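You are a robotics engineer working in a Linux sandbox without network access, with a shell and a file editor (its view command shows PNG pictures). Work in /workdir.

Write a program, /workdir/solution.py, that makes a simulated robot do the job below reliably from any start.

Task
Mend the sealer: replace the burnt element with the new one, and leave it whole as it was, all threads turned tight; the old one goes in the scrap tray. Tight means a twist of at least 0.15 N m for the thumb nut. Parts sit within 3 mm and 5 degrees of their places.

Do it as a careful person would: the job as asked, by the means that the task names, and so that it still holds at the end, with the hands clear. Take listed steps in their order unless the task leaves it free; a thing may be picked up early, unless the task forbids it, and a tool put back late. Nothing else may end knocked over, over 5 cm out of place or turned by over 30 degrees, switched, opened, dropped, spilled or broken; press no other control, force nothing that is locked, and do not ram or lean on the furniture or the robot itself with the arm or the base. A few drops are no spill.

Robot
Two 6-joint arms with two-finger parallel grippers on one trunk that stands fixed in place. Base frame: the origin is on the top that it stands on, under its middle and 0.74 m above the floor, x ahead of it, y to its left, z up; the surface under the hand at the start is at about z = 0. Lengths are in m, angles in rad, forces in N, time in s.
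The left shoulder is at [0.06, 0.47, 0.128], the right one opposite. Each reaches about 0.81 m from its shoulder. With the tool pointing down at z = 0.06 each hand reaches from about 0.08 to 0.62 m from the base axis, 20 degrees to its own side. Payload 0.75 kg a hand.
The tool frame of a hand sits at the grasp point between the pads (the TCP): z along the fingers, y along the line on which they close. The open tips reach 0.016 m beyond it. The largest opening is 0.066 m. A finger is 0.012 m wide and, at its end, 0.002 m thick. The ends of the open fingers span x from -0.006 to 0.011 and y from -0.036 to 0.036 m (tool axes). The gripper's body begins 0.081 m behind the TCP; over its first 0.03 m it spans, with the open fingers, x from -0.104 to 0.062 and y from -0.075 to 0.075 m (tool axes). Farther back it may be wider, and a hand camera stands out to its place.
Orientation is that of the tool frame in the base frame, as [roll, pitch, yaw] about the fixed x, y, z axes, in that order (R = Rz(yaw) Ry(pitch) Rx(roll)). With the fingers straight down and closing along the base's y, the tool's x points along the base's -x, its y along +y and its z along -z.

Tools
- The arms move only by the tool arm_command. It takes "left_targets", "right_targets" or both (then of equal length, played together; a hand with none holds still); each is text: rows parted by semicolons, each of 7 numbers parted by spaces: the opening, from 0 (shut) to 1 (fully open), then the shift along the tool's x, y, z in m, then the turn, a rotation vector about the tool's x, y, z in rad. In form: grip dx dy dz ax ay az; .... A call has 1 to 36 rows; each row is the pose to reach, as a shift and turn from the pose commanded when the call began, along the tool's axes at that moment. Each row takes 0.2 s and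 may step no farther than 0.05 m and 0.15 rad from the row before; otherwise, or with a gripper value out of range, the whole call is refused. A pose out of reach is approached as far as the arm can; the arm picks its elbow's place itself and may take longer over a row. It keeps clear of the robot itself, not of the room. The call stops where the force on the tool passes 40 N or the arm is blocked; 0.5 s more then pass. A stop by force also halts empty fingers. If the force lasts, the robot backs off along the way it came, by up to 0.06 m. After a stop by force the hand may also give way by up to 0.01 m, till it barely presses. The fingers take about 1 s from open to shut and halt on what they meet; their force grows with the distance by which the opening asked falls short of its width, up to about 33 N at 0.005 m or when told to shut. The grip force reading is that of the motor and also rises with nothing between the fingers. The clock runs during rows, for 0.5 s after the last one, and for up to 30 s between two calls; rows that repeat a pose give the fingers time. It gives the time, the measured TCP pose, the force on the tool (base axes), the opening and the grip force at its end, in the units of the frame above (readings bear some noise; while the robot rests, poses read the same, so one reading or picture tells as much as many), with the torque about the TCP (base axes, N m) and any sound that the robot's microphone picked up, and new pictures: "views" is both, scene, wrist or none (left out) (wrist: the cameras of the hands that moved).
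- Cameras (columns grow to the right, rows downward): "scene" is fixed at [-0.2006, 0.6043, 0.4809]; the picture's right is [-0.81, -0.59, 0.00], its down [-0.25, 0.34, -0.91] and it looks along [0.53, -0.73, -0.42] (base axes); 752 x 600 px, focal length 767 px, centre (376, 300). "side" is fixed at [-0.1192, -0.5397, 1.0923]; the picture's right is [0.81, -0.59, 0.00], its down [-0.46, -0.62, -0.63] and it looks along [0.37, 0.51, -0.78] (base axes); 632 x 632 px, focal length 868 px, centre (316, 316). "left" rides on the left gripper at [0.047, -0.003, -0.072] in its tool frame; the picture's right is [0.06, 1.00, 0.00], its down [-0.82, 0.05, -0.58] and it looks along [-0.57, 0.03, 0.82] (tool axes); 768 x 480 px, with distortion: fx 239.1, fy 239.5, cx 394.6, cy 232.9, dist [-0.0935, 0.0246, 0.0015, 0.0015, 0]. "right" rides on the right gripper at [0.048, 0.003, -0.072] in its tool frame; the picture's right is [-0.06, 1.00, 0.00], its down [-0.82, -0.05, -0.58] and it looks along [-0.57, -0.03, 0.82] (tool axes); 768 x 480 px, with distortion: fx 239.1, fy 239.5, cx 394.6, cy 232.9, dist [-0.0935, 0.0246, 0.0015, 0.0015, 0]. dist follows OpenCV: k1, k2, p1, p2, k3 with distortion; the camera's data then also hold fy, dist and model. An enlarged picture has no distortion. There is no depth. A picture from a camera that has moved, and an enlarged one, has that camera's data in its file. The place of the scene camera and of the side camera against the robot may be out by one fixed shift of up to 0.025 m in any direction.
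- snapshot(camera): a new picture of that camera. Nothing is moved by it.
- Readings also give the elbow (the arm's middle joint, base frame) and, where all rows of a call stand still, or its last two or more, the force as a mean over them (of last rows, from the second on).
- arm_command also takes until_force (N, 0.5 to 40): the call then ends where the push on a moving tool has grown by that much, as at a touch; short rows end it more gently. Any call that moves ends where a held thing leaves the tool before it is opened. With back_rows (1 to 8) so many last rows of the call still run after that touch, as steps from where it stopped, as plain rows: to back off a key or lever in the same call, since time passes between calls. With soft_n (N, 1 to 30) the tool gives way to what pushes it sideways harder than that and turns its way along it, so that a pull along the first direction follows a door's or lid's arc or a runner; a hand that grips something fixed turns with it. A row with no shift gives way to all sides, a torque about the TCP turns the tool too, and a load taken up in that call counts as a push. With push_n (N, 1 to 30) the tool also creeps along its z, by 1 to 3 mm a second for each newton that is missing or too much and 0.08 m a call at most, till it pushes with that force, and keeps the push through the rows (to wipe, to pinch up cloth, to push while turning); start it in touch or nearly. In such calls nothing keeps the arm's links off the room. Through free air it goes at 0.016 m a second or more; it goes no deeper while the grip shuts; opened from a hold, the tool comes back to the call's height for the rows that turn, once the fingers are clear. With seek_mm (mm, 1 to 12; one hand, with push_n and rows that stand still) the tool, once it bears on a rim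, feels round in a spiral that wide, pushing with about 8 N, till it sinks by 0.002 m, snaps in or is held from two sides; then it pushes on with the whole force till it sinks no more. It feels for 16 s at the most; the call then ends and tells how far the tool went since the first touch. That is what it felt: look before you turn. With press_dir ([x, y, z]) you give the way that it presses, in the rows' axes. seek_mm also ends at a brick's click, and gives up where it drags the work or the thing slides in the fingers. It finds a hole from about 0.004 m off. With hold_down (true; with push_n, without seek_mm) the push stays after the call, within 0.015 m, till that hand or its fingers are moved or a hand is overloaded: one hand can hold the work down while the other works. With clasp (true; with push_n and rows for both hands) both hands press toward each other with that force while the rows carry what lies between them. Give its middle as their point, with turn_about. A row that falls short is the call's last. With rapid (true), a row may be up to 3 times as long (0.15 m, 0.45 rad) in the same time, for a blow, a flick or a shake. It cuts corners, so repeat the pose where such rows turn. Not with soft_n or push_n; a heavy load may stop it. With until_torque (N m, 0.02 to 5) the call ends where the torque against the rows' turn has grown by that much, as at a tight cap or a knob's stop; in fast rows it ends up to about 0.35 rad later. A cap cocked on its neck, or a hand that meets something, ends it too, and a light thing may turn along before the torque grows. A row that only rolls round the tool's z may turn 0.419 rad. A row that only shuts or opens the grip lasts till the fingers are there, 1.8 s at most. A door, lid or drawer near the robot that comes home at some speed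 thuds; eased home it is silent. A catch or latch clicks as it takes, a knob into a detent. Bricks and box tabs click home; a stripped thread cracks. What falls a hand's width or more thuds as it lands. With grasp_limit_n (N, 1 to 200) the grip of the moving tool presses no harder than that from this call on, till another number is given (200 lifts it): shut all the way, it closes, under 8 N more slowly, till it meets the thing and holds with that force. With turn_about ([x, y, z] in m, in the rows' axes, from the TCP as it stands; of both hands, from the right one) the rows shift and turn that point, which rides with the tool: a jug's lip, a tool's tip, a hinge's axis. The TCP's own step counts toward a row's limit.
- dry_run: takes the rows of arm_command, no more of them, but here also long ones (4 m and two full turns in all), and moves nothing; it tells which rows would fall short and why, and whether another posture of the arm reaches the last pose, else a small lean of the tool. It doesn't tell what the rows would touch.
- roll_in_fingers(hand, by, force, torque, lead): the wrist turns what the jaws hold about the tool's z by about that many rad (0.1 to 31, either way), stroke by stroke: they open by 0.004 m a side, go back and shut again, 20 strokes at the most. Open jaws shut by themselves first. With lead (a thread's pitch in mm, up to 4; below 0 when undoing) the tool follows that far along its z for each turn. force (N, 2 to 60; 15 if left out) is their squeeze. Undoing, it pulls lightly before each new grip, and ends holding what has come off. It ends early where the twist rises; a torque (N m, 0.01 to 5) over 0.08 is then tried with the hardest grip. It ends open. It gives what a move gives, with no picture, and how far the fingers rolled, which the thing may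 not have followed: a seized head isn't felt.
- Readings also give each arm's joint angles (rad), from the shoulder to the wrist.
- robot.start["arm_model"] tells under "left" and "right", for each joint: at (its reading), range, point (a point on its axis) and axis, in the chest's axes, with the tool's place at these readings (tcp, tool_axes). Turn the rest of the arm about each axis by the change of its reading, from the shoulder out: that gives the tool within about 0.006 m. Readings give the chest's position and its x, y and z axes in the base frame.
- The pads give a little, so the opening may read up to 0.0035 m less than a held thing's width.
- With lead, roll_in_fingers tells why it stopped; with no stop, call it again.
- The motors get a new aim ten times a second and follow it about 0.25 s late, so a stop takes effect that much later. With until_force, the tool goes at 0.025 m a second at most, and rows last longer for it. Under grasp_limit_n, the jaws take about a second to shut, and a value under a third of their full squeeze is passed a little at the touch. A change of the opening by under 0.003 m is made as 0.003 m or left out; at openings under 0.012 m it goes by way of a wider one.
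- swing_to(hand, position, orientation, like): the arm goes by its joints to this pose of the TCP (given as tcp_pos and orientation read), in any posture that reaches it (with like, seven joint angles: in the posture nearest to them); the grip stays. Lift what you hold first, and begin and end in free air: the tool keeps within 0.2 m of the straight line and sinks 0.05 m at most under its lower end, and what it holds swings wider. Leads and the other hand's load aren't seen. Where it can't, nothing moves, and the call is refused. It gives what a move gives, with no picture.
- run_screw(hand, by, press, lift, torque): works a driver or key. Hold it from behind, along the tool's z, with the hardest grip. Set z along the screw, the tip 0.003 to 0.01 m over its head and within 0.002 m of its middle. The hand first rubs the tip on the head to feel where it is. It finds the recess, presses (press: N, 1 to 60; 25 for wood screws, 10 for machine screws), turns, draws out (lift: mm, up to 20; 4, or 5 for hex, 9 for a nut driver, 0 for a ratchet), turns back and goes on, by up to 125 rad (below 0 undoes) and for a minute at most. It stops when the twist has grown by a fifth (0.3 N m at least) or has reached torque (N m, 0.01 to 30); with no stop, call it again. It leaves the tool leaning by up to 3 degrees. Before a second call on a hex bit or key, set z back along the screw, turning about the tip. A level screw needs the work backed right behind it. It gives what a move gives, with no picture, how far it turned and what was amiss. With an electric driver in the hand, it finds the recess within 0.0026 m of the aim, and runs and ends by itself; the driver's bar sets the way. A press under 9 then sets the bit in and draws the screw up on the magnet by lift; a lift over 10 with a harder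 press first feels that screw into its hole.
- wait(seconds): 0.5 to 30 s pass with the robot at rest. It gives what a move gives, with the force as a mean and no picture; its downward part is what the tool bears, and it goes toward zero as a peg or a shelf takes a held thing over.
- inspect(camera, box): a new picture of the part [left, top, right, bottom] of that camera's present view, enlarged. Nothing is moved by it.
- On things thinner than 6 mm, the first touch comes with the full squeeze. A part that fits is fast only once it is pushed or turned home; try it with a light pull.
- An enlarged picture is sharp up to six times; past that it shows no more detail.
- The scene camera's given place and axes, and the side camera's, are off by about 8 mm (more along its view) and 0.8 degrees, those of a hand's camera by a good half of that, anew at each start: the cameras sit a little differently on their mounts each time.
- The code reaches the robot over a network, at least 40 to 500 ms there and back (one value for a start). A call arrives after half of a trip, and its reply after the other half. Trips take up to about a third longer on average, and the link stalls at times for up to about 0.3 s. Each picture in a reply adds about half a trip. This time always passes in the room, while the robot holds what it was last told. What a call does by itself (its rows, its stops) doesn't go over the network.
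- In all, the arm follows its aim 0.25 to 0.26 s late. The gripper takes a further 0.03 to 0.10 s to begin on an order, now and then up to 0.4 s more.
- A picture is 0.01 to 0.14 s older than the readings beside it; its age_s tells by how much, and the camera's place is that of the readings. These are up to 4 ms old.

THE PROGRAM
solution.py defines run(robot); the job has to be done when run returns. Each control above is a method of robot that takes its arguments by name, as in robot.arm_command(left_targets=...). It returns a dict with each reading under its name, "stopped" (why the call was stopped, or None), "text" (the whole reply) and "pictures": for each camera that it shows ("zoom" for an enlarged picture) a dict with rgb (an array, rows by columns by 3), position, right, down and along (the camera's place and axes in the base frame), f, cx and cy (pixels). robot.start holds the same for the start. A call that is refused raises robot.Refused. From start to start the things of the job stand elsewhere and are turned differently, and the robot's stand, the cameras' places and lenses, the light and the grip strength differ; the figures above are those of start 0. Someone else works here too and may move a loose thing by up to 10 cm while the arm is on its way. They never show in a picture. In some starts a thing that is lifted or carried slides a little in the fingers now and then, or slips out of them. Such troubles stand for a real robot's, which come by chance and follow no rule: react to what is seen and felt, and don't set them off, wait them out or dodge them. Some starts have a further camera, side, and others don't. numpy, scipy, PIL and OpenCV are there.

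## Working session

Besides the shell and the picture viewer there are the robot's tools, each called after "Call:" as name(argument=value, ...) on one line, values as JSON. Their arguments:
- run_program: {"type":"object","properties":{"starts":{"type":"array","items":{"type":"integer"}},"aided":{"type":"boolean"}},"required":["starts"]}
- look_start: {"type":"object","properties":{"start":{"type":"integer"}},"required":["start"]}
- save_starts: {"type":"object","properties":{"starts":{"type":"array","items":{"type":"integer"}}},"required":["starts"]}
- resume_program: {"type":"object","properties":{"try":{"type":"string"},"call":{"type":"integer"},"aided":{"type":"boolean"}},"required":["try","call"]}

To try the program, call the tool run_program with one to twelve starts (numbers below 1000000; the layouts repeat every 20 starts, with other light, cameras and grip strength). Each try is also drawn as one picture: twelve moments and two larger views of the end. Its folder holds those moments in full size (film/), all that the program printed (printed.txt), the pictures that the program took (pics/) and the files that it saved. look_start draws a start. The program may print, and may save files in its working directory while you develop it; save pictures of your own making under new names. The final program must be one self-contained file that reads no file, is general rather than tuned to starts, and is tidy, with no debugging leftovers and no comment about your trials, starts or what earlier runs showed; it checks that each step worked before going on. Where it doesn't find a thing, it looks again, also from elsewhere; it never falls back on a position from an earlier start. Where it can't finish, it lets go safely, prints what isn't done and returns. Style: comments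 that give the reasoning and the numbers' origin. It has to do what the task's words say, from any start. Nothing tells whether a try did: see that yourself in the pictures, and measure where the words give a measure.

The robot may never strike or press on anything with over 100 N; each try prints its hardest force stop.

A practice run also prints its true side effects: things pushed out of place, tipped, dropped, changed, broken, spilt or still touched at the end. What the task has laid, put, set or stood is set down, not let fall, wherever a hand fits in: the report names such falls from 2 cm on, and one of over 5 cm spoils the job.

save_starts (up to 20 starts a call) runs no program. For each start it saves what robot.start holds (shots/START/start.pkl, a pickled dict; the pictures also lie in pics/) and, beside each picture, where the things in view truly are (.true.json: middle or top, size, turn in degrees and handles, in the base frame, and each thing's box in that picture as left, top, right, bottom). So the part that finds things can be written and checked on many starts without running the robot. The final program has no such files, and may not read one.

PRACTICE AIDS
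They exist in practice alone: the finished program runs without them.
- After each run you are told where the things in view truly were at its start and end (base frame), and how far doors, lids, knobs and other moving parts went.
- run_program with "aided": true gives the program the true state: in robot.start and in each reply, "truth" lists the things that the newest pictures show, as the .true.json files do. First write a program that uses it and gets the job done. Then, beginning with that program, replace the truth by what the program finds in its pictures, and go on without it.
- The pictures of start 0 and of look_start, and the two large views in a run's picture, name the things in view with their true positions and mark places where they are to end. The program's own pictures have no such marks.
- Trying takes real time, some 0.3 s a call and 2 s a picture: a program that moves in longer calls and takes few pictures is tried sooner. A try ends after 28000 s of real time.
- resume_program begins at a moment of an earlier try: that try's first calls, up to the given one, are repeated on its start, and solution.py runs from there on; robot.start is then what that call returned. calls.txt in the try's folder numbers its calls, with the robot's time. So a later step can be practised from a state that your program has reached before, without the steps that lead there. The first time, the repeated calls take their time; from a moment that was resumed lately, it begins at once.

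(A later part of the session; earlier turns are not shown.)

Call:
run_program(starts=[180,201,228])

```text
start 180: the program ran to its end; ended at 1018 s after 596 calls; force stops 0; side effects: none; picture: runs/067_start180/film.png
truly, at the start (base frame, m): new element middle [0.432, 0.025, 0.021], turned -100.0 degrees; element cover middle [0.278, -0.015, 0.067], turned -90.0 degrees; thumb nut middle [0.263, 0.055, 0.07], turned -90.0 degrees; thumb nut middle [0.263, -0.085, 0.07], turned -90.0 degrees; burnt element middle [0.297, -0.015, 0.069], turned -90.0 degrees; scrap top [0.327, 0.225, 0.004], turned -90.0 degrees; spare sealer arm middle [0.297, -0.3, 0.25], turned to 125.0 degrees (shut 0.0, open 125.0); scrap tray middle [0.327, 0.225, 0.013], turned -90.0 degrees; spare sealer middle [0.291, -0.04, 0.056], turned -90.0 degrees; element rest middle [0.432, 0.025, 0.008], turned -100.0 degrees; leaflet middle [0.591, -0.052, 0.133], turned -91.0 degrees; bottle cap middle [0.237, 0.455, 0.011], turned 90.0 degrees; refill bottle middle [0.327, 0.515, 0.07], turned -168.0 degrees; refill bottle middle [0.412, 0.515, 0.07], turned -121.0 degrees; bottle cap middle [0.237, 0.515, 0.011], turned 90.0 degrees
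truly, at the end (base frame, m): new element middle [0.294, -0.015, 0.069], turned -89.0 degrees; element cover middle [0.276, -0.015, 0.067], turned -89.0 degrees; thumb nut middle [0.258, 0.054, 0.07], turned -54.0 degrees; thumb nut middle [0.261, -0.086, 0.07], turned -115.0 degrees; burnt element middle [0.327, 0.22, 0.009], turned 0.0 degrees; scrap top [0.327, 0.218, 0.004], turned -89.0 degrees; spare sealer arm middle [0.299, -0.3, 0.25], turned to 125.0 degrees (shut 0.0, open 125.0); spare sealer middle [0.288, -0.04, 0.056], turned -89.0 degrees; bottle cap middle [0.237, 0.455, 0.011], turned 90.0 degrees; scrap tray middle [0.327, 0.218, 0.013], turned -89.0 degrees; bottle cap middle [0.237, 0.515, 0.011], turned 90.0 degrees; refill bottle middle [0.327, 0.515, 0.07], turned -168.0 degrees; bottle cap middle [0.237, 0.575, 0.011], turned 90.0 degrees; refill bottle middle [0.412, 0.515, 0.07], turned -121.0 degrees; refill bottle middle [0.327, 0.6, 0.07], turned 98.0 degrees; element rest middle [0.432, 0.025, 0.008], turned -100.0 degrees
truly, parts that move: spare sealer arm turns from 0 (shut) to 125 (open) degrees: 125 at the start, 125 to 125 on the way, 125 at the end
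The sealer is mended.

start 201: the program ran to its end; ended at 1011 s after 582 calls; force stops 0; side effects: none; picture: runs/067_start201/film.png
truly, at the start (base frame, m): new element middle [0.436, -0.189, 0.021], turned -59.0 degrees; element cover middle [0.278, -0.065, 0.067], turned -90.0 degrees; thumb nut middle [0.263, 0.005, 0.07], turned -90.0 degrees; thumb nut middle [0.263, -0.135, 0.07], turned -90.0 degrees; burnt element middle [0.297, -0.065, 0.069], turned -90.0 degrees; scrap top [0.327, 0.175, 0.004], turned -90.0 degrees; spare sealer arm middle [0.297, -0.35, 0.25], turned to 125.0 degrees (shut 0.0, open 125.0); element rest middle [0.436, -0.189, 0.008], turned -59.0 degrees; spare sealer middle [0.291, -0.09, 0.056], turned -90.0 degrees; scrap tray middle [0.327, 0.175, 0.013], turned -90.0 degrees; leaflet middle [0.621, -0.058, 0.133], turned -86.0 degrees; bottle cap middle [0.237, 0.405, 0.011], turned 90.0 degrees
truly, at the end (base frame, m): new element middle [0.295, -0.066, 0.069], turned -89.0 degrees; element cover middle [0.277, -0.065, 0.067], turned -89.0 degrees; thumb nut middle [0.26, 0.004, 0.07], turned -27.0 degrees; thumb nut middle [0.262, -0.136, 0.07], turned -119.0 degrees; burnt element middle [0.33, 0.168, 0.009], turned 0.0 degrees; scrap top [0.328, 0.166, 0.004], turned -90.0 degrees; spare sealer arm middle [0.299, -0.35, 0.25], turned to 125.0 degrees (shut 0.0, open 125.0); spare sealer middle [0.289, -0.091, 0.056], turned -89.0 degrees; bottle cap middle [0.237, 0.405, 0.011], turned 90.0 degrees; scrap tray middle [0.328, 0.166, 0.013], turned -90.0 degrees; bottle cap middle [0.237, 0.465, 0.011], turned 90.0 degrees; refill bottle middle [0.327, 0.465, 0.07], turned -168.0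 degrees; element rest middle [0.436, -0.189, 0.008], turned -59.0 degrees; bottle cap middle [0.237, 0.525, 0.011], turned 90.0 degrees; refill bottle middle [0.412, 0.465, 0.07], turned -121.0 degrees; refill bottle middle [0.327, 0.55, 0.07], turned 98.0 degrees
truly, parts that move: spare sealer arm turns from 0 (shut) to 125 (open) degrees: 125 at the start, 125 to 125 on the way, 125 at the end
The sealer is mended.

start 228: the program ran to its end; ended at 981 s after 491 calls; force stops 0; side effects: none; picture: runs/067_start228/film.png
truly, at the start (base frame, m): new element middle [0.445, -0.127, 0.021], turned -95.0 degrees; element cover middle [0.278, -0.065, 0.067], turned -90.0 degrees; thumb nut middle [0.263, 0.005, 0.07], turned -90.0 degrees; thumb nut middle [0.263, -0.135, 0.07], turned -90.0 degrees; burnt element middle [0.297, -0.065, 0.069], turned -90.0 degrees; scrap top [0.327, 0.175, 0.004], turned -90.0 degrees; spare sealer arm middle [0.297, -0.35, 0.25], turned to 125.0 degrees (shut 0.0, open 125.0); scrap tray middle [0.327, 0.175, 0.013], turned -90.0 degrees; spare sealer middle [0.291, -0.09, 0.056], turned -90.0 degrees; element rest middle [0.445, -0.127, 0.008], turned -95.0 degrees; leaflet middle [0.641, -0.173, 0.133], turned -92.0 degrees; bottle cap middle [0.237, 0.405, 0.011], turned 90.0 degrees; refill bottle middle [0.327, 0.465, 0.07], turned -168.0 degrees; refill bottle middle [0.412, 0.465, 0.07], turned -121.0 degrees
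truly, at the end (base frame, m): new element middle [0.297, -0.065, 0.069], turned -90.0 degrees; element cover middle [0.279, -0.064, 0.067], turned -90.0 degrees; thumb nut middle [0.263, 0.005, 0.07], turned 57.0 degrees; thumb nut middle [0.263, -0.135, 0.07], turned -143.0 degrees; burnt element middle [0.329, 0.172, 0.009], turned 1.0 degrees; scrap top [0.327, 0.171, 0.004], turned -89.0 degrees; spare sealer arm middle [0.297, -0.35, 0.25], turned to 125.0 degrees (shut 0.0, open 125.0); spare sealer middle [0.291, -0.09, 0.056], turned -90.0 degrees; bottle cap middle [0.237, 0.405, 0.011], turned 90.0 degrees; scrap tray middle [0.327, 0.171, 0.013], turned -89.0 degrees; refill bottle middle [0.327, 0.465, 0.07], turned -168.0 degrees; bottle cap middle [0.237, 0.465, 0.011], turned 90.0 degrees; refill bottle middle [0.412, 0.465, 0.07], turned -121.0 degrees; bottle cap middle [0.237, 0.525, 0.011], turned 90.0 degrees; element rest middle [0.445, -0.127, 0.008], turned -95.0 degrees; refill bottle middle [0.327, 0.55, 0.07], turned 98.0 degrees
truly, parts that move: spare sealer arm turns from 0 (shut) to 125 (open) degrees: 125 at the start, 125 to 125 on the way, 125 at the end
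The sealer is mended.
```

```bash
cd /workdir && md5sum solution.py && cat runs/067_start180/printed.txt runs/067_start201/printed.txt runs/067_start228/printed.txt
```

```text
61c73a1295a44413e1d4ee6c30e95a51  solution.py
The sealer is mended.
The sealer is mended.
The sealer is mended.
```

View /workdir/runs/067_start180/film.png

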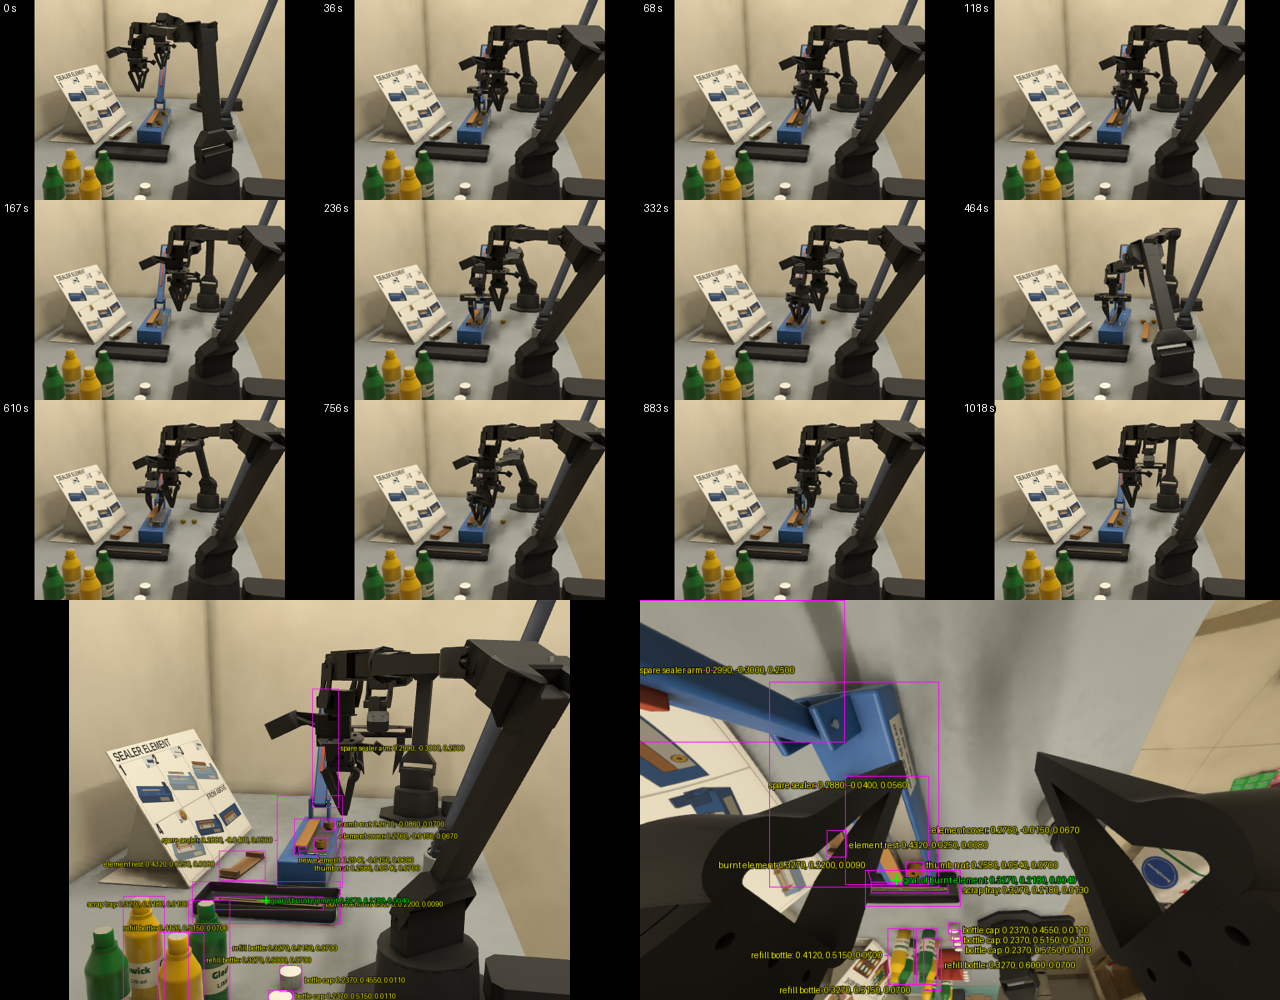

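Call:
run_program(starts=[249,251,274])

```text
start 249: the program ran to its end; ended at 729 s after 337 calls; force stops 0; side effects: none; picture: runs/068_start249/film.png
truly, at the start (base frame, m): new element middle [0.372, -0.149, 0.021], turned -84.0 degrees; element cover middle [0.228, -0.065, 0.067], turned -90.0 degrees; thumb nut middle [0.213, 0.005, 0.07], turned -90.0 degrees; thumb nut middle [0.213, -0.135, 0.07], turned -90.0 degrees; burnt element middle [0.247, -0.065, 0.069], turned -90.0 degrees; scrap top [0.277, 0.175, 0.004], turned -90.0 degrees; spare sealer arm middle [0.247, -0.35, 0.25], turned to 125.0 degrees (shut 0.0, open 125.0); spare sealer middle [0.241, -0.09, 0.056], turned -90.0 degrees; leaflet middle [0.531, -0.06, 0.133], turned -94.0 degrees; scrap tray middle [0.277, 0.175, 0.013], turned -90.0 degrees; element rest middle [0.372, -0.149, 0.008], turned -84.0 degrees; refill bottle middle [0.362, 0.465, 0.07], turned -121.0 degrees; bottle cap middle [0.187, 0.405, 0.011], turned 90.0 degrees
truly, at the end (base frame, m): new element middle [0.245, -0.066, 0.069], turned -89.0 degrees; element cover middle [0.091, -0.068, 0.009], turned -89.0 degrees; thumb nut middle [0.079, -0.209, 0.009], turned -21.0 degrees; thumb nut middle [0.129, -0.205, 0.009], turned -70.0 degrees; burnt element middle [0.278, 0.181, 0.009], turned 0.0 degrees; scrap top [0.277, 0.183, 0.004], turned -91.0 degrees; spare sealer arm middle [0.248, -0.35, 0.25], turned to 125.0 degrees (shut 0.0, open 125.0); spare sealer middle [0.24, -0.09, 0.056], turned -89.0 degrees; bottle cap middle [0.187, 0.405, 0.011], turned 90.0 degrees; scrap tray middle [0.277, 0.183, 0.013], turned -91.0 degrees; refill bottle middle [0.277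, 0.465, 0.07], turned -168.0 degrees; bottle cap middle [0.187, 0.465, 0.011], turned 90.0 degrees; element rest middle [0.372, -0.149, 0.008], turned -84.0 degrees; bottle cap middle [0.187, 0.525, 0.011], turned 90.0 degrees; refill bottle middle [0.362, 0.465, 0.07], turned -121.0 degrees; refill bottle middle [0.277, 0.55, 0.07], turned 98.0 degrees
truly, parts that move: spare sealer arm turns from 0 (shut) to 125 (open) degrees: 125 at the start, 125 to 125 on the way, 125 at the end
Could not put the cover back: no hand has room to take the cover.
Could not put the cover back: no hand has room to take the cover.
Could not put the cover back: no hand has room to take the cover.
Could not put the cover back: no hand has room to take the cover.
Could not put the cover back: no hand has room to take the cover.
Could not put the cover back: no hand has room to take the cover.
Could not put the cover back: no hand has room to take the cover.
Could not put the cover back: no hand has room to take the cover.
Not done: put the cover back; screw the thumb nut at the front back on; screw the thumb nut at the hinge back on; take the hands clear.

start 251: the program ran to its end; ended at 936 s after 594 calls; force stops 0; side effects: none; picture: runs/068_start251/film.png
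truly, at the start (base frame, m): new element middle [0.384, 0.044, 0.021], turned -94.0 degrees; element cover middle [0.278, -0.015, 0.067], turned -90.0 degrees; thumb nut middle [0.263, 0.055, 0.07], turned -90.0 degrees; thumb nut middle [0.263, -0.085, 0.07], turned -90.0 degrees; burnt element middle [0.297, -0.015, 0.069], turned -90.0 degrees; scrap top [0.327, 0.225, 0.004], turned -90.0 degrees; spare sealer arm middle [0.297, -0.3, 0.25], turned to 125.0 degrees (shut 0.0, open 125.0); spare sealer middle [0.291, -0.04, 0.056], turned -90.0 degrees; scrap tray middle [0.327, 0.225, 0.013], turned -90.0 degrees; element rest middle [0.384, 0.044, 0.008], turned -94.0 degrees; leaflet middle [0.629, -0.072, 0.133], turned -86.0 degrees; bottle cap middle [0.237, 0.455, 0.011], turned 90.0 degrees; refill bottle middle [0.327, 0.515, 0.07], turned -168.0 degrees; refill bottle middle [0.412, 0.515, 0.07], turned -121.0 degrees; bottle cap middle [0.237, 0.515, 0.011], turned 90.0 degrees
truly, at the end (base frame, m): new element middle [0.296, -0.015, 0.069], turned -90.0 degrees; element cover middle [0.279, -0.014, 0.067], turned -90.0 degrees; thumb nut middle [0.263, 0.055, 0.07], turned 51.0 degrees; thumb nut middle [0.263, -0.085, 0.07], turned -143.0 degrees; burnt element middle [0.324, 0.219, 0.009], turned 1.0 degrees; scrap top [0.327, 0.219, 0.004], turned -88.0 degrees; spare sealer arm middle [0.297, -0.3, 0.25], turned to 125.0 degrees (shut 0.0, open 125.0); spare sealer middle [0.291, -0.04, 0.056], turned -90.0 degrees; bottle cap middle [0.237, 0.455, 0.011], turned 90.0 degrees; scrap tray middle [0.327, 0.219, 0.013], turned -88.0 degrees; refill bottle middle [0.327, 0.515, 0.07], turned -168.0 degrees; bottle cap middle [0.237, 0.515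, 0.011], turned 90.0 degrees; bottle cap middle [0.237, 0.575, 0.011], turned 90.0 degrees; refill bottle middle [0.412, 0.515, 0.07], turned -121.0 degrees; refill bottle middle [0.327, 0.6, 0.07], turned 98.0 degrees; element rest middle [0.384, 0.044, 0.008], turned -93.0 degrees
truly, parts that move: spare sealer arm turns from 0 (shut) to 125 (open) degrees: 125 at the start, 125 to 125 on the way, 125 at the end
Could not put the cover back: the cover is not where it was.
The sealer is mended.

start 274: the program ran to its end; ended at 820 s after 513 calls; force stops 0; side effects: none; picture: runs/068_start274/film.png
truly, at the start (base frame, m): new element middle [0.387, -0.095, 0.021], turned -96.0 degrees; element cover middle [0.278, -0.015, 0.067], turned -90.0 degrees; thumb nut middle [0.263, 0.055, 0.07], turned -90.0 degrees; thumb nut middle [0.263, -0.085, 0.07], turned -90.0 degrees; burnt element middle [0.297, -0.015, 0.069], turned -90.0 degrees; scrap top [0.327, 0.225, 0.004], turned -90.0 degrees; spare sealer arm middle [0.297, -0.3, 0.25], turned to 125.0 degrees (shut 0.0, open 125.0); scrap tray middle [0.327, 0.225, 0.013], turned -90.0 degrees; spare sealer middle [0.291, -0.04, 0.056], turned -90.0 degrees; element rest middle [0.387, -0.095, 0.008], turned -96.0 degrees; leaflet middle [0.602, -0.028, 0.133], turned -99.0 degrees; bottle cap middle [0.237, 0.455, 0.011], turned 90.0 degrees; refill bottle middle [0.327, 0.515, 0.07], turned -168.0 degrees; refill bottle middle [0.412, 0.515, 0.07], turned -121.0 degrees; bottle cap middle [0.237, 0.515, 0.011], turned 90.0 degrees
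truly, at the end (base frame, m): new element middle [0.296, -0.015, 0.069], turned -90.0 degrees; element cover middle [0.278, -0.014, 0.067], turned -90.0 degrees; thumb nut middle [0.261, 0.055, 0.07], turned -32.0 degrees; thumb nut middle [0.262, -0.085, 0.07], turned 146.0 degrees; burnt element middle [0.327, 0.232, 0.009], turned 0.0 degrees; scrap top [0.327, 0.23, 0.004], turned -90.0 degrees; spare sealer arm middle [0.298, -0.3, 0.25], turned to 125.0 degrees (shut 0.0, open 125.0); spare sealer middle [0.29, -0.04, 0.056], turned -90.0 degrees; bottle cap middle [0.237, 0.455, 0.011], turned 90.0 degrees; scrap tray middle [0.327, 0.23, 0.013], turned -90.0 degrees; refill bottle middle [0.327, 0.515, 0.07], turned -168.0 degrees; bottle cap middle [0.237, 0.515, 0.011], turned 90.0 degrees; element rest middle [0.387, -0.095, 0.008], turned -96.0 degrees; bottle cap middle [0.237, 0.575, 0.011], turned 90.0 degrees; refill bottle middle [0.412, 0.515, 0.07], turned -121.0 degrees; refill bottle middle [0.327, 0.6, 0.07], turned 98.0 degrees
truly, parts that move: spare sealer arm turns from 0 (shut) to 125 (open) degrees: 125 at the start, 125 to 125 on the way, 125 at the end
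The sealer is mended.
```

```bash
cd /workdir && ls src runs/068_start249 && grep -n "no hand has room" -B60 -A25 src/e_job.py | head -220
```

```text
runs/068_start249:
calls.txt
film
film.png
pics
printed.txt
solution.py

src:
0_head.py
a_geom.py
b_vision.py
c_shapes.py
d_hand.py
dev.py
e_job.py
f_run.py
692-    def let_go(self, hand, part, level):
693-        hand.grip(part.opening)
694-        part.left_at(level, part.seated)
695-        hand.jolted()
696-        hand.sink(-part.bite - 8 * MM, 4 * MM)
697-
698-    def close_on(self, hand, part):
699-        """Bring the open fingers round a part, looking at it all the way, and shut them. If it has been moved
700-        meanwhile, or lies otherwise than it seemed, this is broken off, and False is given."""
701-        def as_planned():
702-            self.check(hand, part)
703-            change = abs(twist(planned, part.grasp(hand)))
704-            return change[:3].max() < 12 * MM and max(*change[3:], abs(tilt_of(part.pose) - tilt)) < 35 * DEG
705-
706-        planned, tilt, hover = part.grasp(hand), tilt_of(part.pose), part.bite + 9 * MM
707-        self.travel(hand, raised(planned, 45 * MM), part.opening)
708-        if not as_planned():
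709-            return False
710-        hand.move(hand.tool_at(hand.over(part.grasp(hand), hover)), step=10 * MM)
711-        if not as_planned():
712-            return False
713-        hand.settle(hand.over(part.grasp(hand), hover), ROUGHLY)
714-        hand.sink(hand.place[2] - part.grasp(hand)[2, 3], 3 * MM)
715-        # From this near, fingers and glare may hide the part; then the last sight of it stands.
716-        if self.measure(hand, part, self.look(hand)) and np.linalg.norm((part.grasp(hand) - planned)[:3, 3]) > 15 * MM:
717-            return False
718-        hand.settle(hand.must_reach(part.grasp(hand)), ROUGHLY)
719-        note('  grasp off by', ps(inv(part.grasp(hand)) @ hand.tool))  # DEV
720-        if np.linalg.norm(hand.place - part.grasp(hand)[:3, 3]) > 8 * MM:
721-            raise Setback(f'the fingers do not get round the {part.name}')
722-        hand.grip(0)
723-        hand.jolted()
724-        note('  gap', mm(hand.gap))  # DEV
725-        if abs(hand.gap - part.width) > 4 * MM:
726-            raise Setback(f'the fingers missed the {part.name}')
727-        return True
728-
729-    def lift(self, hand, part, height):
730-        part.taken_by(hand)
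731-        hand.sink(-height)
732-        hand.move(raised(hand.tool, 15 * MM), step=8 * MM)
733-        self.check(hand, part)
734-
735-    def take(self, part, *hands):
736-        """Have a part upright in one of the hands, wherever and however it lies now."""
737-        for _ in range(12):
738-            if part.hand is not None and not part.toppled:
739-                return part.hand
740-            if part.hand is not None:
741-                self.set_down(part.hand, part, part.stopover())
742-            self.find(part, hands[0])
743-            if part is self.fresh and part.ready_to_turn():
744-                self.turn_over(self.use(self.left), part)
745-                continue
746-            hand, room = self.choose_grasp(part, hands)
747-            by_the_wall = part.lowest(part.pose) < 8 * MM and outside(part.place, BODY) < 55 * MM
748-            if room < 1 * MM and part.way.offset and by_the_wall:
749-                self.draw_clear(self.use(hand), part)
750-            elif room < -3 * MM:  # the solids are drawn about that much too large
751-                part.seen = False
752:                raise Setback(f'no hand has room to take the {part.name}')
753-            else:
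754-                part.tried.append(part.way)
755-                if self.close_on(self.use(hand), part):
756-                    self.lift(hand, part, part.entry + 3 * MM)
757-                    if part.dropped and part.way.offset and hand.place[1] < 0:  # turned here, it might sweep the lever
758-                        self.travel(hand, pose([hand.place[0], 0, TRAVEL], hand.tool[:3, :3]))
759-                else:
760-                    part.tried.pop()
761-        raise Setback(f'the {part.name} does not come upright into the hand')
762-
763-    def set_down(self, hand, part, spot, *beside):
764-        """Lay a held part at a spot. If it goes in the tray, the spot is given in the tray's frame."""
765-        def goal():
766-            return levelled(beside[0].pose, 0) @ spot if beside else spot
767-
768-        self.travel(hand, raised(part.tool_for(goal()), TRAVEL - 25 * MM))
769-        self.check(hand, part, *beside)
770-        hand.move(raised(part.tool_for(goal()), 30 * MM))
771-        self.check(hand, part)
772-        hand.move(hand.tool_at(hand.over(part.tool_for(goal()), 9 * MM)), step=7 * MM)
773-        hand.sink(part.lowest(part.pose) - part.lowest(spot) + 0.5 * MM)
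774-        note('  set down', ps(inv(goal()) @ part.pose), hand.force)  # DEV
775-        tips_over = part.toppled and part in self.nuts
776-        self.let_go(hand, part, None if tips_over else spot[2, 3])
777-        hand.move(raised(hand.tool, 70 * MM))
```

View /workdir/runs/068_start249/film.png

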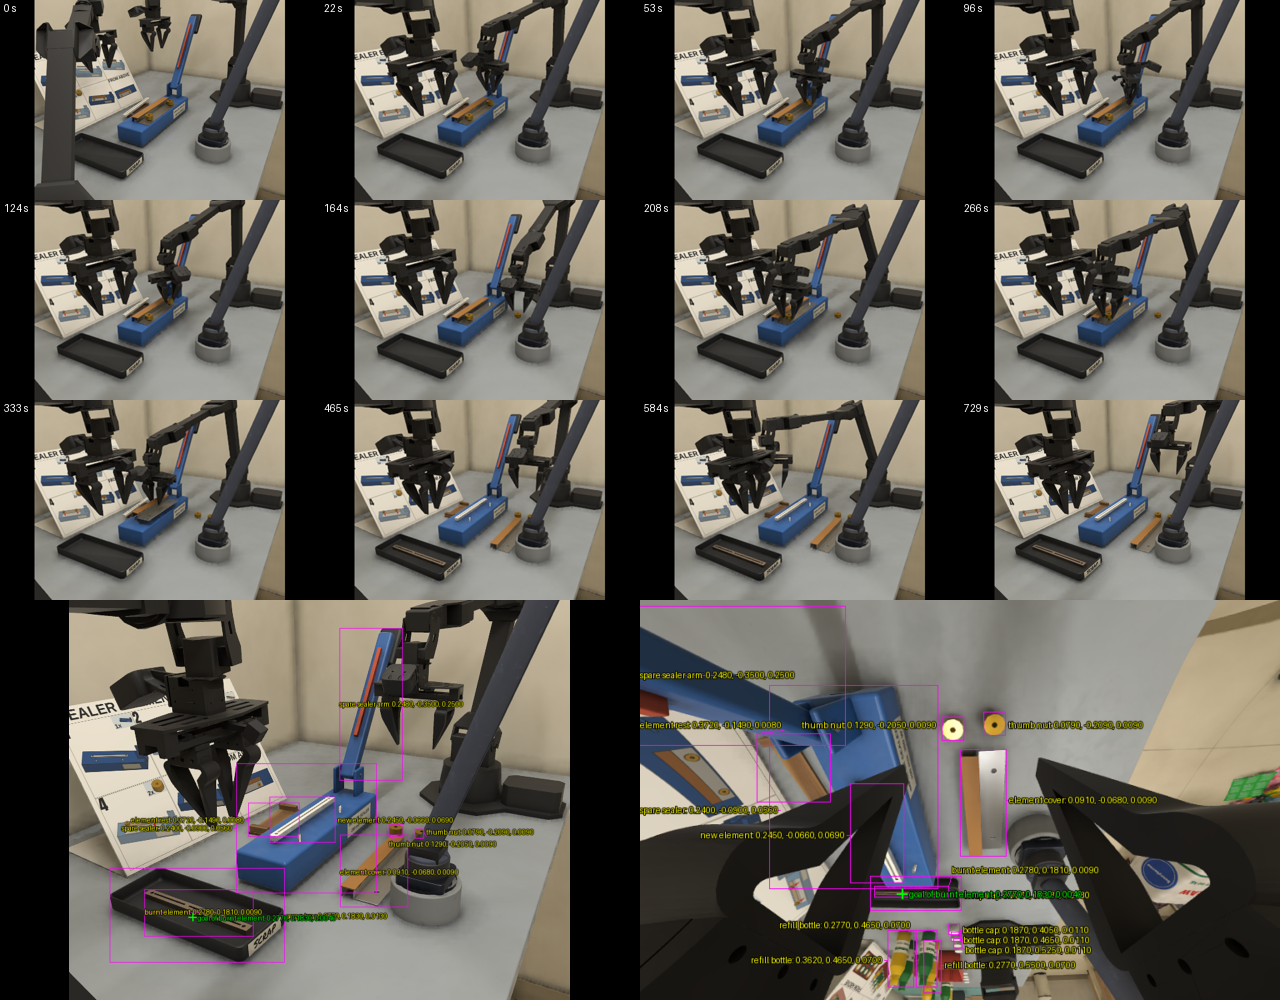

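```bash
cd /workdir && sed -n 1,420p src/e_job.py
```

```text
# ---------------------------------------------------------------------------------------------
# The things
# ---------------------------------------------------------------------------------------------

LEANS = -35 * DEG, 45 * DEG  # at which the gripper's housing, and its camera, still clear the table by 2 cm

# How far a part may be from where it was last seen: flat on a known level, flat at any height, anyhow,
# anyhow on the table, and on its thread.
FLAT = spread_of([5 * MM, 5 * MM, 0.7 * MM], np.array([0.3, 0.3, 5]) * DEG)
LEVEL = FLAT + spread_of(8 * MM * Z, 0)
ASKEW = spread_of(5 * MM, 7 * DEG)
ON_TABLE = spread_of([5 * MM, 5 * MM, 1 * MM], 7 * DEG)
ON_THREAD = spread_of([0.2 * MM, 0.2 * MM, 8 * MM], np.array([0.5, 0.5, 12]) * DEG)


# A way to take a part: toward which end, how far off its middle, and with what lean of the tool.
Way = namedtuple('Way', 'end offset lean', defaults=(0.0, 0.0))


class Fixture:
    """A thing that is not to be handled. The arms keep clear of it, less what `give` allows."""

    def __init__(self, name, boxes, placed=np.eye(4), give=0.0, seen=True):
        self.name, self.boxes, self.pose, self.give, self.seen = name, boxes, placed, give, seen


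class Part:
    """A thing that lies somewhere in the sealer's frame, or rides in a hand."""

    swing, blur = 90 * DEG, 2.5 * MM  # through what turn, and how finely, it is searched for
    way, give, lie = Way(0), 0.0, UPRIGHT
    dropped = False  # whether it may have fallen
    toppled = False  # whether it has to be laid down and taken again before it is put in its place

    def __init__(self, name, placed, seen=True):
        self.name, self.seen, self.seated = name, seen, False
        self.hand, self.held, self.first_held, self.lying = None, None, None, placed
        self.level = placed[2, 3]  # the height of its top where what it lies on fixes that; None if it lies askew
        self.tried = []  # the places to look from and the ways to take it that have been tried since it was last held

    @property
    def pose(self):
        return self.lying if self.hand is None else self.hand.tool @ self.held

    @pose.setter
    def pose(self, placed):
        if self.hand is None:
            self.lying = placed
        else:
            self.held = inv(self.hand.tool) @ placed

    @property
    def place(self):
        return self.pose[:3, 3]

    def lowest(self, placed):
        return min(apply(placed, corners_of(low_and_high))[:, 2].min() for low_and_high in self.boxes)

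    def lies(self):
        """Each way in which it may lie flat: which face is up, and the height of that."""
        return [(UPRIGHT, level) for level in self.levels]

    def shape(self, placed):
        """The edges to know it by, when it has about this pose."""
        return self.edges

    def expected(self):
        """Where it should be, and the spread of that."""
        if self.hand:
            return self.hand.tool @ self.first_held, self.loose
        if self.level is not None:
            return levelled(self.pose, self.level), FLAT
        if self.lowest(self.pose) > 8 * MM:
            return self.pose, ASKEW
        to_own_axes = np.kron(np.eye(2), self.pose[:3, :3].T)
        return raised(self.pose, -self.lowest(self.pose)), to_own_axes @ ON_TABLE @ to_own_axes.T

    def guesses(self, placed):
        """Where a fit should begin. Long edges say nothing of a slide along them, or a rocking in the fingers."""
        pivot = pose(-self.way.end * self.way.offset * Y)
        rocked = [pivot @ pose(axes=rot(angle * DEG * X)) @ inv(pivot) for angle in (-3.5, 3.5) if self.hand]
        return [placed @ change for change in [pose(slide * MM * Y) for slide in (0, -4, 4, -9, 9)] + rocked]

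    def upright_at(self, placed):
        """The level pose nearest to one."""
        return levelled(placed, placed[2, 3])

    def sightings(self, view, around, radius, swing, hidden):
        """Level poses near one at which a picture shows something like it."""
        edges = self.shape(around)(apply(inv(around), view.camera[:3, 3]))
        return search(view, edges, around, radius, swing, self.blur, hidden)

    def falls(self, placed):
        """How it may lie after a fall, if it was sighted at this level pose."""
        return [placed]

    def looks_upright(self, eye):
        """Whether, seen from this point in its frame, it looks the same as from over its top."""
        return False

    def hold(self):
        """The tool's pose on the part. The fingers close across it, off its middle and toward one end,
        so that the camera looks down the hole there."""
        return downward([0, -self.way.end * self.way.offset, TIP - self.bite], self.way.end * 90 * DEG)

    def grasp(self, hand):
        """The tool's pose for taking it. A leaning tool rolls the part square to its pads as they shut."""
        middle = pose(self.boxes[0][0, 2] / 2 * Z)
        return self.pose @ middle @ pose(axes=rot(-self.way.lean * Y)) @ inv(middle) @ self.hold()

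    def gripped(self):
        return self.hand is not None and self.hand.opening == 0 and abs(self.hand.gap - self.width) < 4 * MM

    def taken_by(self, hand):
        self.held = self.first_held = inv(self.hold())
        self.hand, self.seated, self.tried = hand, False, []

    def left_at(self, level, seated=False):
        self.lying, self.hand, self.level, self.seated = self.pose, None, level, seated
        self.way = type(self).way

    def tool_for(self, placed):
        """The tool's pose that brings the held part to a pose."""
        return placed @ inv(self.held)

    def error(self):
        """How far its holes are from their places at the worst, sideways and upward."""
        apart = apply(self.pose, self.holes) - apply(self.seat, self.holes)
        return np.linalg.norm(apart[:, :2], axis=1).max(), apart[:, 2].max()

    def in_place(self):
        sideways, upward = self.error()
        return sideways < 3 * MM and upward < 2.5 * MM and tilt_of(self.pose) < 5 * DEG and self.lie == UPRIGHT


# Of each kind of part: `levels` are the heights that its top may have when it lies flat. `bite` is how far the
# fingertips reach below its top; that is as far as there is room, since things may slide in the fingers. It meets its
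# pins or studs at `entry` above its seat, and then goes down by `drop`. `tolerance` is for its shift and turn on the
# way there, and is less than half of the play. `loose` is how far it may sit from its usual place in the fingers.
# `ways` gives each way to take it, with how awkward that is.

class Tray(Part):
    edges, boxes, levels, blur, holes = staticmethod(tray_edges), TRAY_WALLS, [25 * MM], 5 * MM, None

    def in_place(self):
        return False


class Element(Part):
    """The burnt element, which may go in the tray any way up. Its frame lies in whichever face is up."""

    quality, levels = staticmethod(warm), np.array([13, 70]) * MM
    bite = 7.5 * MM
    seat, holes = flat([0, 0, 73 * MM]), ELEMENT_HOLES
    entry = drop = PIN_TOP - 64 * MM
    aside = flat([24 * MM, 0, 67 * MM])
    loose = spread_of([0.7 * MM, 5 * MM, 3 * MM], np.array([4, 0.7, 0.8]) * DEG)
    tolerance = [0.7 * MM, 0.7 * MM, 2 * MM, 1.2 * DEG, 2 * DEG, 0.45 * DEG]

    @property
    def boxes(self):
        return [ON_EDGE if self.lie == ON_SIDE else ELEMENT]

    @property
    def width(self):
        return 2 * self.boxes[0][1, 0]

    @property
    def opening(self):
        return self.width + 16 * MM

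    def edges(self, eye):
        return element_edges(eye, self.quality, self.lie)

    def lies(self):
        """After a fall it may be on the table or in the tray, on its rest, against the sealer, or on top of it."""
        if not self.dropped:
            return super().lies()
        return [(lie, (level + 5 * (lie == ON_SIDE)) * MM) for level in (10, 25, 45, 69) for lie in LIES]

    def ways(self, hand):
        """Stretched over the sealer, the right elbow comes down by the lever. The other end of the element,
        or a lean of the tool toward the robot, keeps it clear. A fallen one may be free only near an end,
        and only the left hand can turn it over."""
        detour = 6 * (self.lie != UPRIGHT and hand.side == 'right')
        return {Way(end, offset * MM, lean * DEG): abs(lean) / 5 + (offset - 40) / 6 + (end * hand.facing < 0) + detour
                for end in (1, -1) for offset in (40, 70)[:1 + self.dropped] for lean in range(-20, 21, 5)}


class NewElement(Element):
    """The new element has to go in with its ribbon up. If it has fallen otherwise, it is laid on the free strip
    beside the rail so that it juts out over the sealer's front. There a hand can turn it over."""

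    quality, levels = staticmethod(light), np.array([25, 9, 70]) * MM
    jutting = np.array([24, 120]) * MM

    def shape(self, placed):
        """Wherever it has fallen, its upper face stands out; its flanks may be as grey as what they lie on."""
        return partial(element_edges, quality=light, lie=self.lie, flanks=not self.dropped or self.hand is not None)

    def taken_by(self, hand):
        self.toppled = self.lie != UPRIGHT or self.way.offset > 40 * MM
        if self.toppled:  # its ends look alike, so they are named to suit the hand
            self.way = self.way._replace(end=np.sign(hand.facing))
        super().taken_by(hand)

    def stopover(self):
        """If this hand does not reach the front, it lays the bar where the other one can take it."""
        front, middle = (flat([self.jutting[0], y, BODY[1, 2] - self.boxes[0][0, 2]]) for y in (self.jutting[1], 0))
        return front if self.lie != UPRIGHT and self.hand.ease(self.tool_for(front)) > 0.45 else middle

    def ready_to_turn(self):
        return self.lie != UPRIGHT and np.linalg.norm(self.place[:2] - self.jutting) < 12 * MM


class Cover(Part):
    edges, boxes, levels, swing = staticmethod(cover_edges), [CHANNEL, FLANGE], np.array([19, 77]) * MM, 180 * DEG
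    width, opening, bite = 25 * MM, 40 * MM, 13 * MM
    seat, holes = flat([0, 0, 77 * MM]), COVER_HOLES
    entry = drop = STUD_TOP - 58 * MM
    aside = flat([-0.135, 0, 19 * MM])
    loose = spread_of([0.7 * MM, 5 * MM, 3 * MM], np.array([4, 2, 0.8]) * DEG)
    tolerance = [0.8 * MM, 0.8 * MM, 2 * MM, 1.2 * DEG, 1.5 * DEG, 0.6 * DEG]

    def ways(self, hand):
        return {Way(1, 20 * MM): 0}


class Nut(Part):
    edges, boxes, levels = staticmethod(nut_edges), [NUT * [0.95, 0.95, 1]], np.array([18, 79, 88]) * MM
    swing, blur, width = 0.0, 5 * MM, 25 * MM
    holes = np.zeros((1, 3))
    entry, drop = STUD_TOP - 61 * MM, 4.5 * MM  # the thread begins 4.5 mm below the stud's tip
    tolerance = [0.55 * MM, 0.55 * MM, 2 * MM, 1.5 * DEG, 1.5 * DEG, 20 * DEG]

    def __init__(self, name, stud, aside):
        self.seat, self.aside, self.tight = flat(stud + 79 * MM * Z), flat([*aside, 18 * MM]), True
        super().__init__(name, self.seat)

    def at_stud(self):
        return np.linalg.norm(self.place - self.seat[:3, 3]) < 15 * MM

    @property
    def opening(self):
        """At its stud, a finger opened any wider would not pass between it and the cover's channel."""
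        return 31 * MM if self.at_stud() else 42 * MM

    @property
    def bite(self):
        """At its stud, the fingers thicken into the channel if their tips go lower than 71 mm."""
        return np.clip(self.place[2] - 71 * MM, 8 * MM, 13 * MM) if self.at_stud() else 13 * MM

    @property
    def loose(self):
        return ASKEW if self.toppled else spread_of([3 * MM, 0.7 * MM, 4 * MM], np.array([1.5, 1.5, 8]) * DEG)

    def lowest(self, placed):
        rims = [radius * ring(24) + height * Z for radius, *heights in (KNOB, COLLAR) for height in heights]
        return apply(placed, np.concatenate(rims))[:, 2].min()

    def shape(self, placed):
        toppled = self.toppled if self.hand else tilt_of(placed) > 12 * DEG
        return nut_outline if toppled else nut_edges

    def expected(self):
        if self.seated:
            return flat([*self.seat[:2, 3], self.place[2]], yaw_of(self.pose)), ON_THREAD
        return super().expected()

    def guesses(self, placed):
        turns = (0, 10, -10) if self.shape(placed) is nut_edges else (0,)
        return [placed @ flat([0, 0, 0], turn * DEG) for turn in turns]

    def upright_at(self, placed):
        return flat(apply(placed, KNOB_MIDDLE) - KNOB_MIDDLE)

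    def sightings(self, view, around, radius, swing, hidden):
        """However it lies, it shows as a brass spot round the middle of its knob."""
        spot = Edges()
        spot.circle((0, 0, 0), 12 * MM, brass, 24)
        places = search(view, spot, flat(apply(around, KNOB_MIDDLE)), radius, 0, self.blur, hidden)
        return [placed @ pose(-KNOB_MIDDLE) for placed in places[:2]]

    def falls(self, placed):
        """On the rims of collar and knob, on its side, against something, or upside down."""
        turns = [tilt * DEG * axis for tilt, count in ((47, 12), (90, 12), (135, 8), (180, 1)) for axis in ring(count)]
        return [placed @ pose(KNOB_MIDDLE, rot(turn)) @ pose(-KNOB_MIDDLE) for turn in turns]

    def looks_upright(self, eye):
        return unit(eye)[2] < -np.cos(18 * DEG)

    def ways(self, hand):
        """`end` counts twelfths of a turn; a nut on its side is best taken square to its axis. The farther it has
        toppled, the farther the tool should lean back, so as to right it. By the sealer's side, only a lean reaches
        it. The left hand only fetches what has rolled out of the right one's reach."""
        def awkward(end, lean):
            best = 0 if tilt < 65 * DEG else 30 * DEG if on_side and end == 6 else LEANS[0]
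            return abs(end) / 2 + 12 * (on_side and end % 6 != 0) + 10 * (lean != best) + 20 * (hand.side == 'left')

        tilt = tilt_of(self.pose)
        on_side = 12 * DEG < tilt < 165 * DEG
        return {Way(end, 0.0, lean): awkward(end, lean) for end in range(-5, 7) for lean in (LEANS[0], 0.0, 30 * DEG)}

    def stopover(self):
        """On the free table, with the tool leaning so as to right it. It then drops into the nearest pose
        in which it can rest; from over 120 degrees that would be upside down again."""
        place = [-0.14, -0.01 if self.hand.side == 'right' else 0.07, 0]
        spots = [downward(place, self.hand.facing, lean) @ self.held for lean in (0, *np.linspace(*LEANS, 17))]
        spot = min(spots, key=lambda spot: min(tilt_of(spot), 120 * DEG))
        return raised(spot, -self.lowest(spot))

    def hold(self):
        """On two of its flats."""
        return downward([0, 0, TIP - self.bite], 15 * DEG)

    def grasp(self, hand):
        tilt, yaw = tilt_of(self.pose), hand.facing + self.way.end * 30 * DEG
        if tilt < 12 * DEG:
            yaw += wrapped(yaw_of(self.pose) + 15 * DEG, 30 * DEG)
            if self.way.lean == 0:
                return downward(self.place + (TIP - self.bite) * Z, yaw)
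        elif tilt < 165 * DEG:
            yaw = np.arctan2(self.pose[1, 2], self.pose[0, 2]) + self.way.end * 30 * DEG
        # The knob's middle comes between the pads, 7 mm from their tips if these stay 3 mm above the ground.
        tool = downward(apply(self.pose, KNOB_MIDDLE), yaw, self.way.lean) @ pose([-2 * MM, 0, 7 * MM - TIP])
        return raised(tool, max(0, self.lowest(self.pose) + 3 * MM - apply(tool, TIP_CORNERS)[:, 2].min()))

    def taken_by(self, hand):
        held = inv(hand.tool) @ self.pose
        self.toppled = tilt_of(self.pose) > 12 * DEG or self.way.lean != 0 or hand.side == 'left'
        super().taken_by(hand)
        if self.toppled:
            self.held = self.first_held = held

    def tool_for(self, placed):
        """An upright nut may be turned any way; the hand keeps its camera toward its shoulder."""
        turn = 0 if self.toppled else self.hand.facing + np.pi - yaw_of(placed @ inv(self.held))
        return placed @ flat([0, 0, 0], turn) @ inv(self.held)

    def in_place(self):
        """It is on its stud, whether on the thread or not."""
        sideways, upward = self.error()
        return sideways < 3 * MM and upward < 9 * MM and tilt_of(self.pose) < 12 * DEG


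# ---------------------------------------------------------------------------------------------
# The job
# ---------------------------------------------------------------------------------------------

ROUGHLY = [1.2 * MM, 1.2 * MM, 2.2 * MM, 2 * DEG, 2 * DEG, 2 * DEG]  # tolerance of a grasp
TRAVEL = 135 * MM  # height of the grasp point at which fingers and load clear the nuts by 2 cm
STROKE = 2.75      # the wrist rolls from -3.05 to 3.05 rad; the rest is kept for finding the nut's flats
TIGHT = 0.25       # N m: the 0.15 asked for, and three times the scatter of the reading


class Job:
    def __init__(self, robot):
        self.robot = robot
        self.left, self.right, self.working = Hand(robot, 'left'), Hand(robot, 'right'), None
        self.cover, self.burnt = Cover('cover', Cover.seat), Element('burnt element', Element.seat)
        self.nuts = [Nut('thumb nut at the hinge', STUDS[0], (-0.118, -0.14)),
                     Nut('thumb nut at the front', STUDS[1], (-0.168, -0.14))]
        # Until they have been seen, these two poses only say on which side of the sealer the search begins.
        self.fresh = NewElement('new element', flat([0.13, 0, 0]), seen=False)
        self.tray = Tray('scrap tray', flat([0, 0.24, 0], 90 * DEG), seen=False)
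        self.loose = [self.cover, self.burnt, self.fresh, self.tray, *self.nuts]
        self.sealer, self.rest = Fixture('sealer', [BODY]), Fixture('rest', REST, give=14 * MM, seen=False)
        self.trunk = Fixture('trunk', TRUNK, give=-5 * MM)
        self.things = [self.sealer, Fixture('posts', [POSTS]), Fixture('lever', [LEVER], LEVER_OPEN),
                       Fixture('rail and studs', FITTINGS, give=14 * MM), self.rest, self.trunk, *self.loose]
        for part in (self.cover, self.burnt, *self.nuts):
            part.seated = True

    # -- seeing --

    def hidden(self, points, eye, itself=None):
        """Which points other things hide from the eye."""
        def covered(far, placed, boxes, margin):
            far, near = apply(inv(placed), far), apply(inv(placed), eye)
            return np.any([behind(far, near, low - margin, high + margin) for low, high in boxes], 0)

        hidden = [covered(points, thing.pose, thing.boxes, MM * (X + Y))
                  for thing in self.things if thing is not itself and thing.seen and not thing.give]
        # A loose element could be mistaken for the other one, the burnt one for the brown rest and, without its
        # ribbon, either for the rail. So whatever is seen against these is left out, too.
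        if isinstance(itself, Element) and itself.hand is None:
            beyond = eye + 9 * (points - eye)
            if itself.lie != UPRIGHT:
                hidden.append(covered(beyond, np.eye(4), [RAIL], 2 * MM))
            for other in [self.burnt] if itself is self.fresh else [self.fresh, self.rest]:
                hidden.append(covered(beyond, other.pose, other.boxes, 7 * MM) & other.seen)
        return np.any(hidden, 0)

    def in_sight(self, part, placed, whole=None):
        """The part's shape, at about this pose, less the edges that are hidden."""
        def shape(eye):
            edges = (whole or part.shape(placed))(eye)
            return edges.keep(~self.hidden(apply(placed, edges.points), apply(placed, eye), part))
        return shape

    def landmarks(self, eye, with_cover=True):
        """What a hand steers by: the sealer with its tight nuts, and the cover while that sits on it."""
        edges = self.in_sight(self.sealer, np.eye(4), sealer_edges)(eye)
        fixed = [(nut, nut.seat, round_nut_edges) for nut in self.nuts if nut.tight]
        if with_cover and self.cover.seated:
            fixed.append((self.cover, self.cover.pose, cover_edges))
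        for part, placed, shape in fixed:
            edges.include(self.in_sight(part, placed, shape)(apply(inv(placed), eye)), placed)
        return edges

    def look(self, hand, with_cover=True):
        """Take a picture and steer by the sealer in it. The view is `steady` if the sealer was found there."""
        def fit_sealer():
            spread = hand.doubt_about(np.eye(4))
            reach = np.clip(3 * np.sqrt(np.trace(spread[:3, :3])) * 239 / view.camera[2, 3], 6, 30)
            return Fit([view], partial(self.landmarks, with_cover=with_cover), np.eye(4), spread, reach)

        view = hand.view()
        fit, doubt = fit_sealer(), hand.doubt.copy()
```

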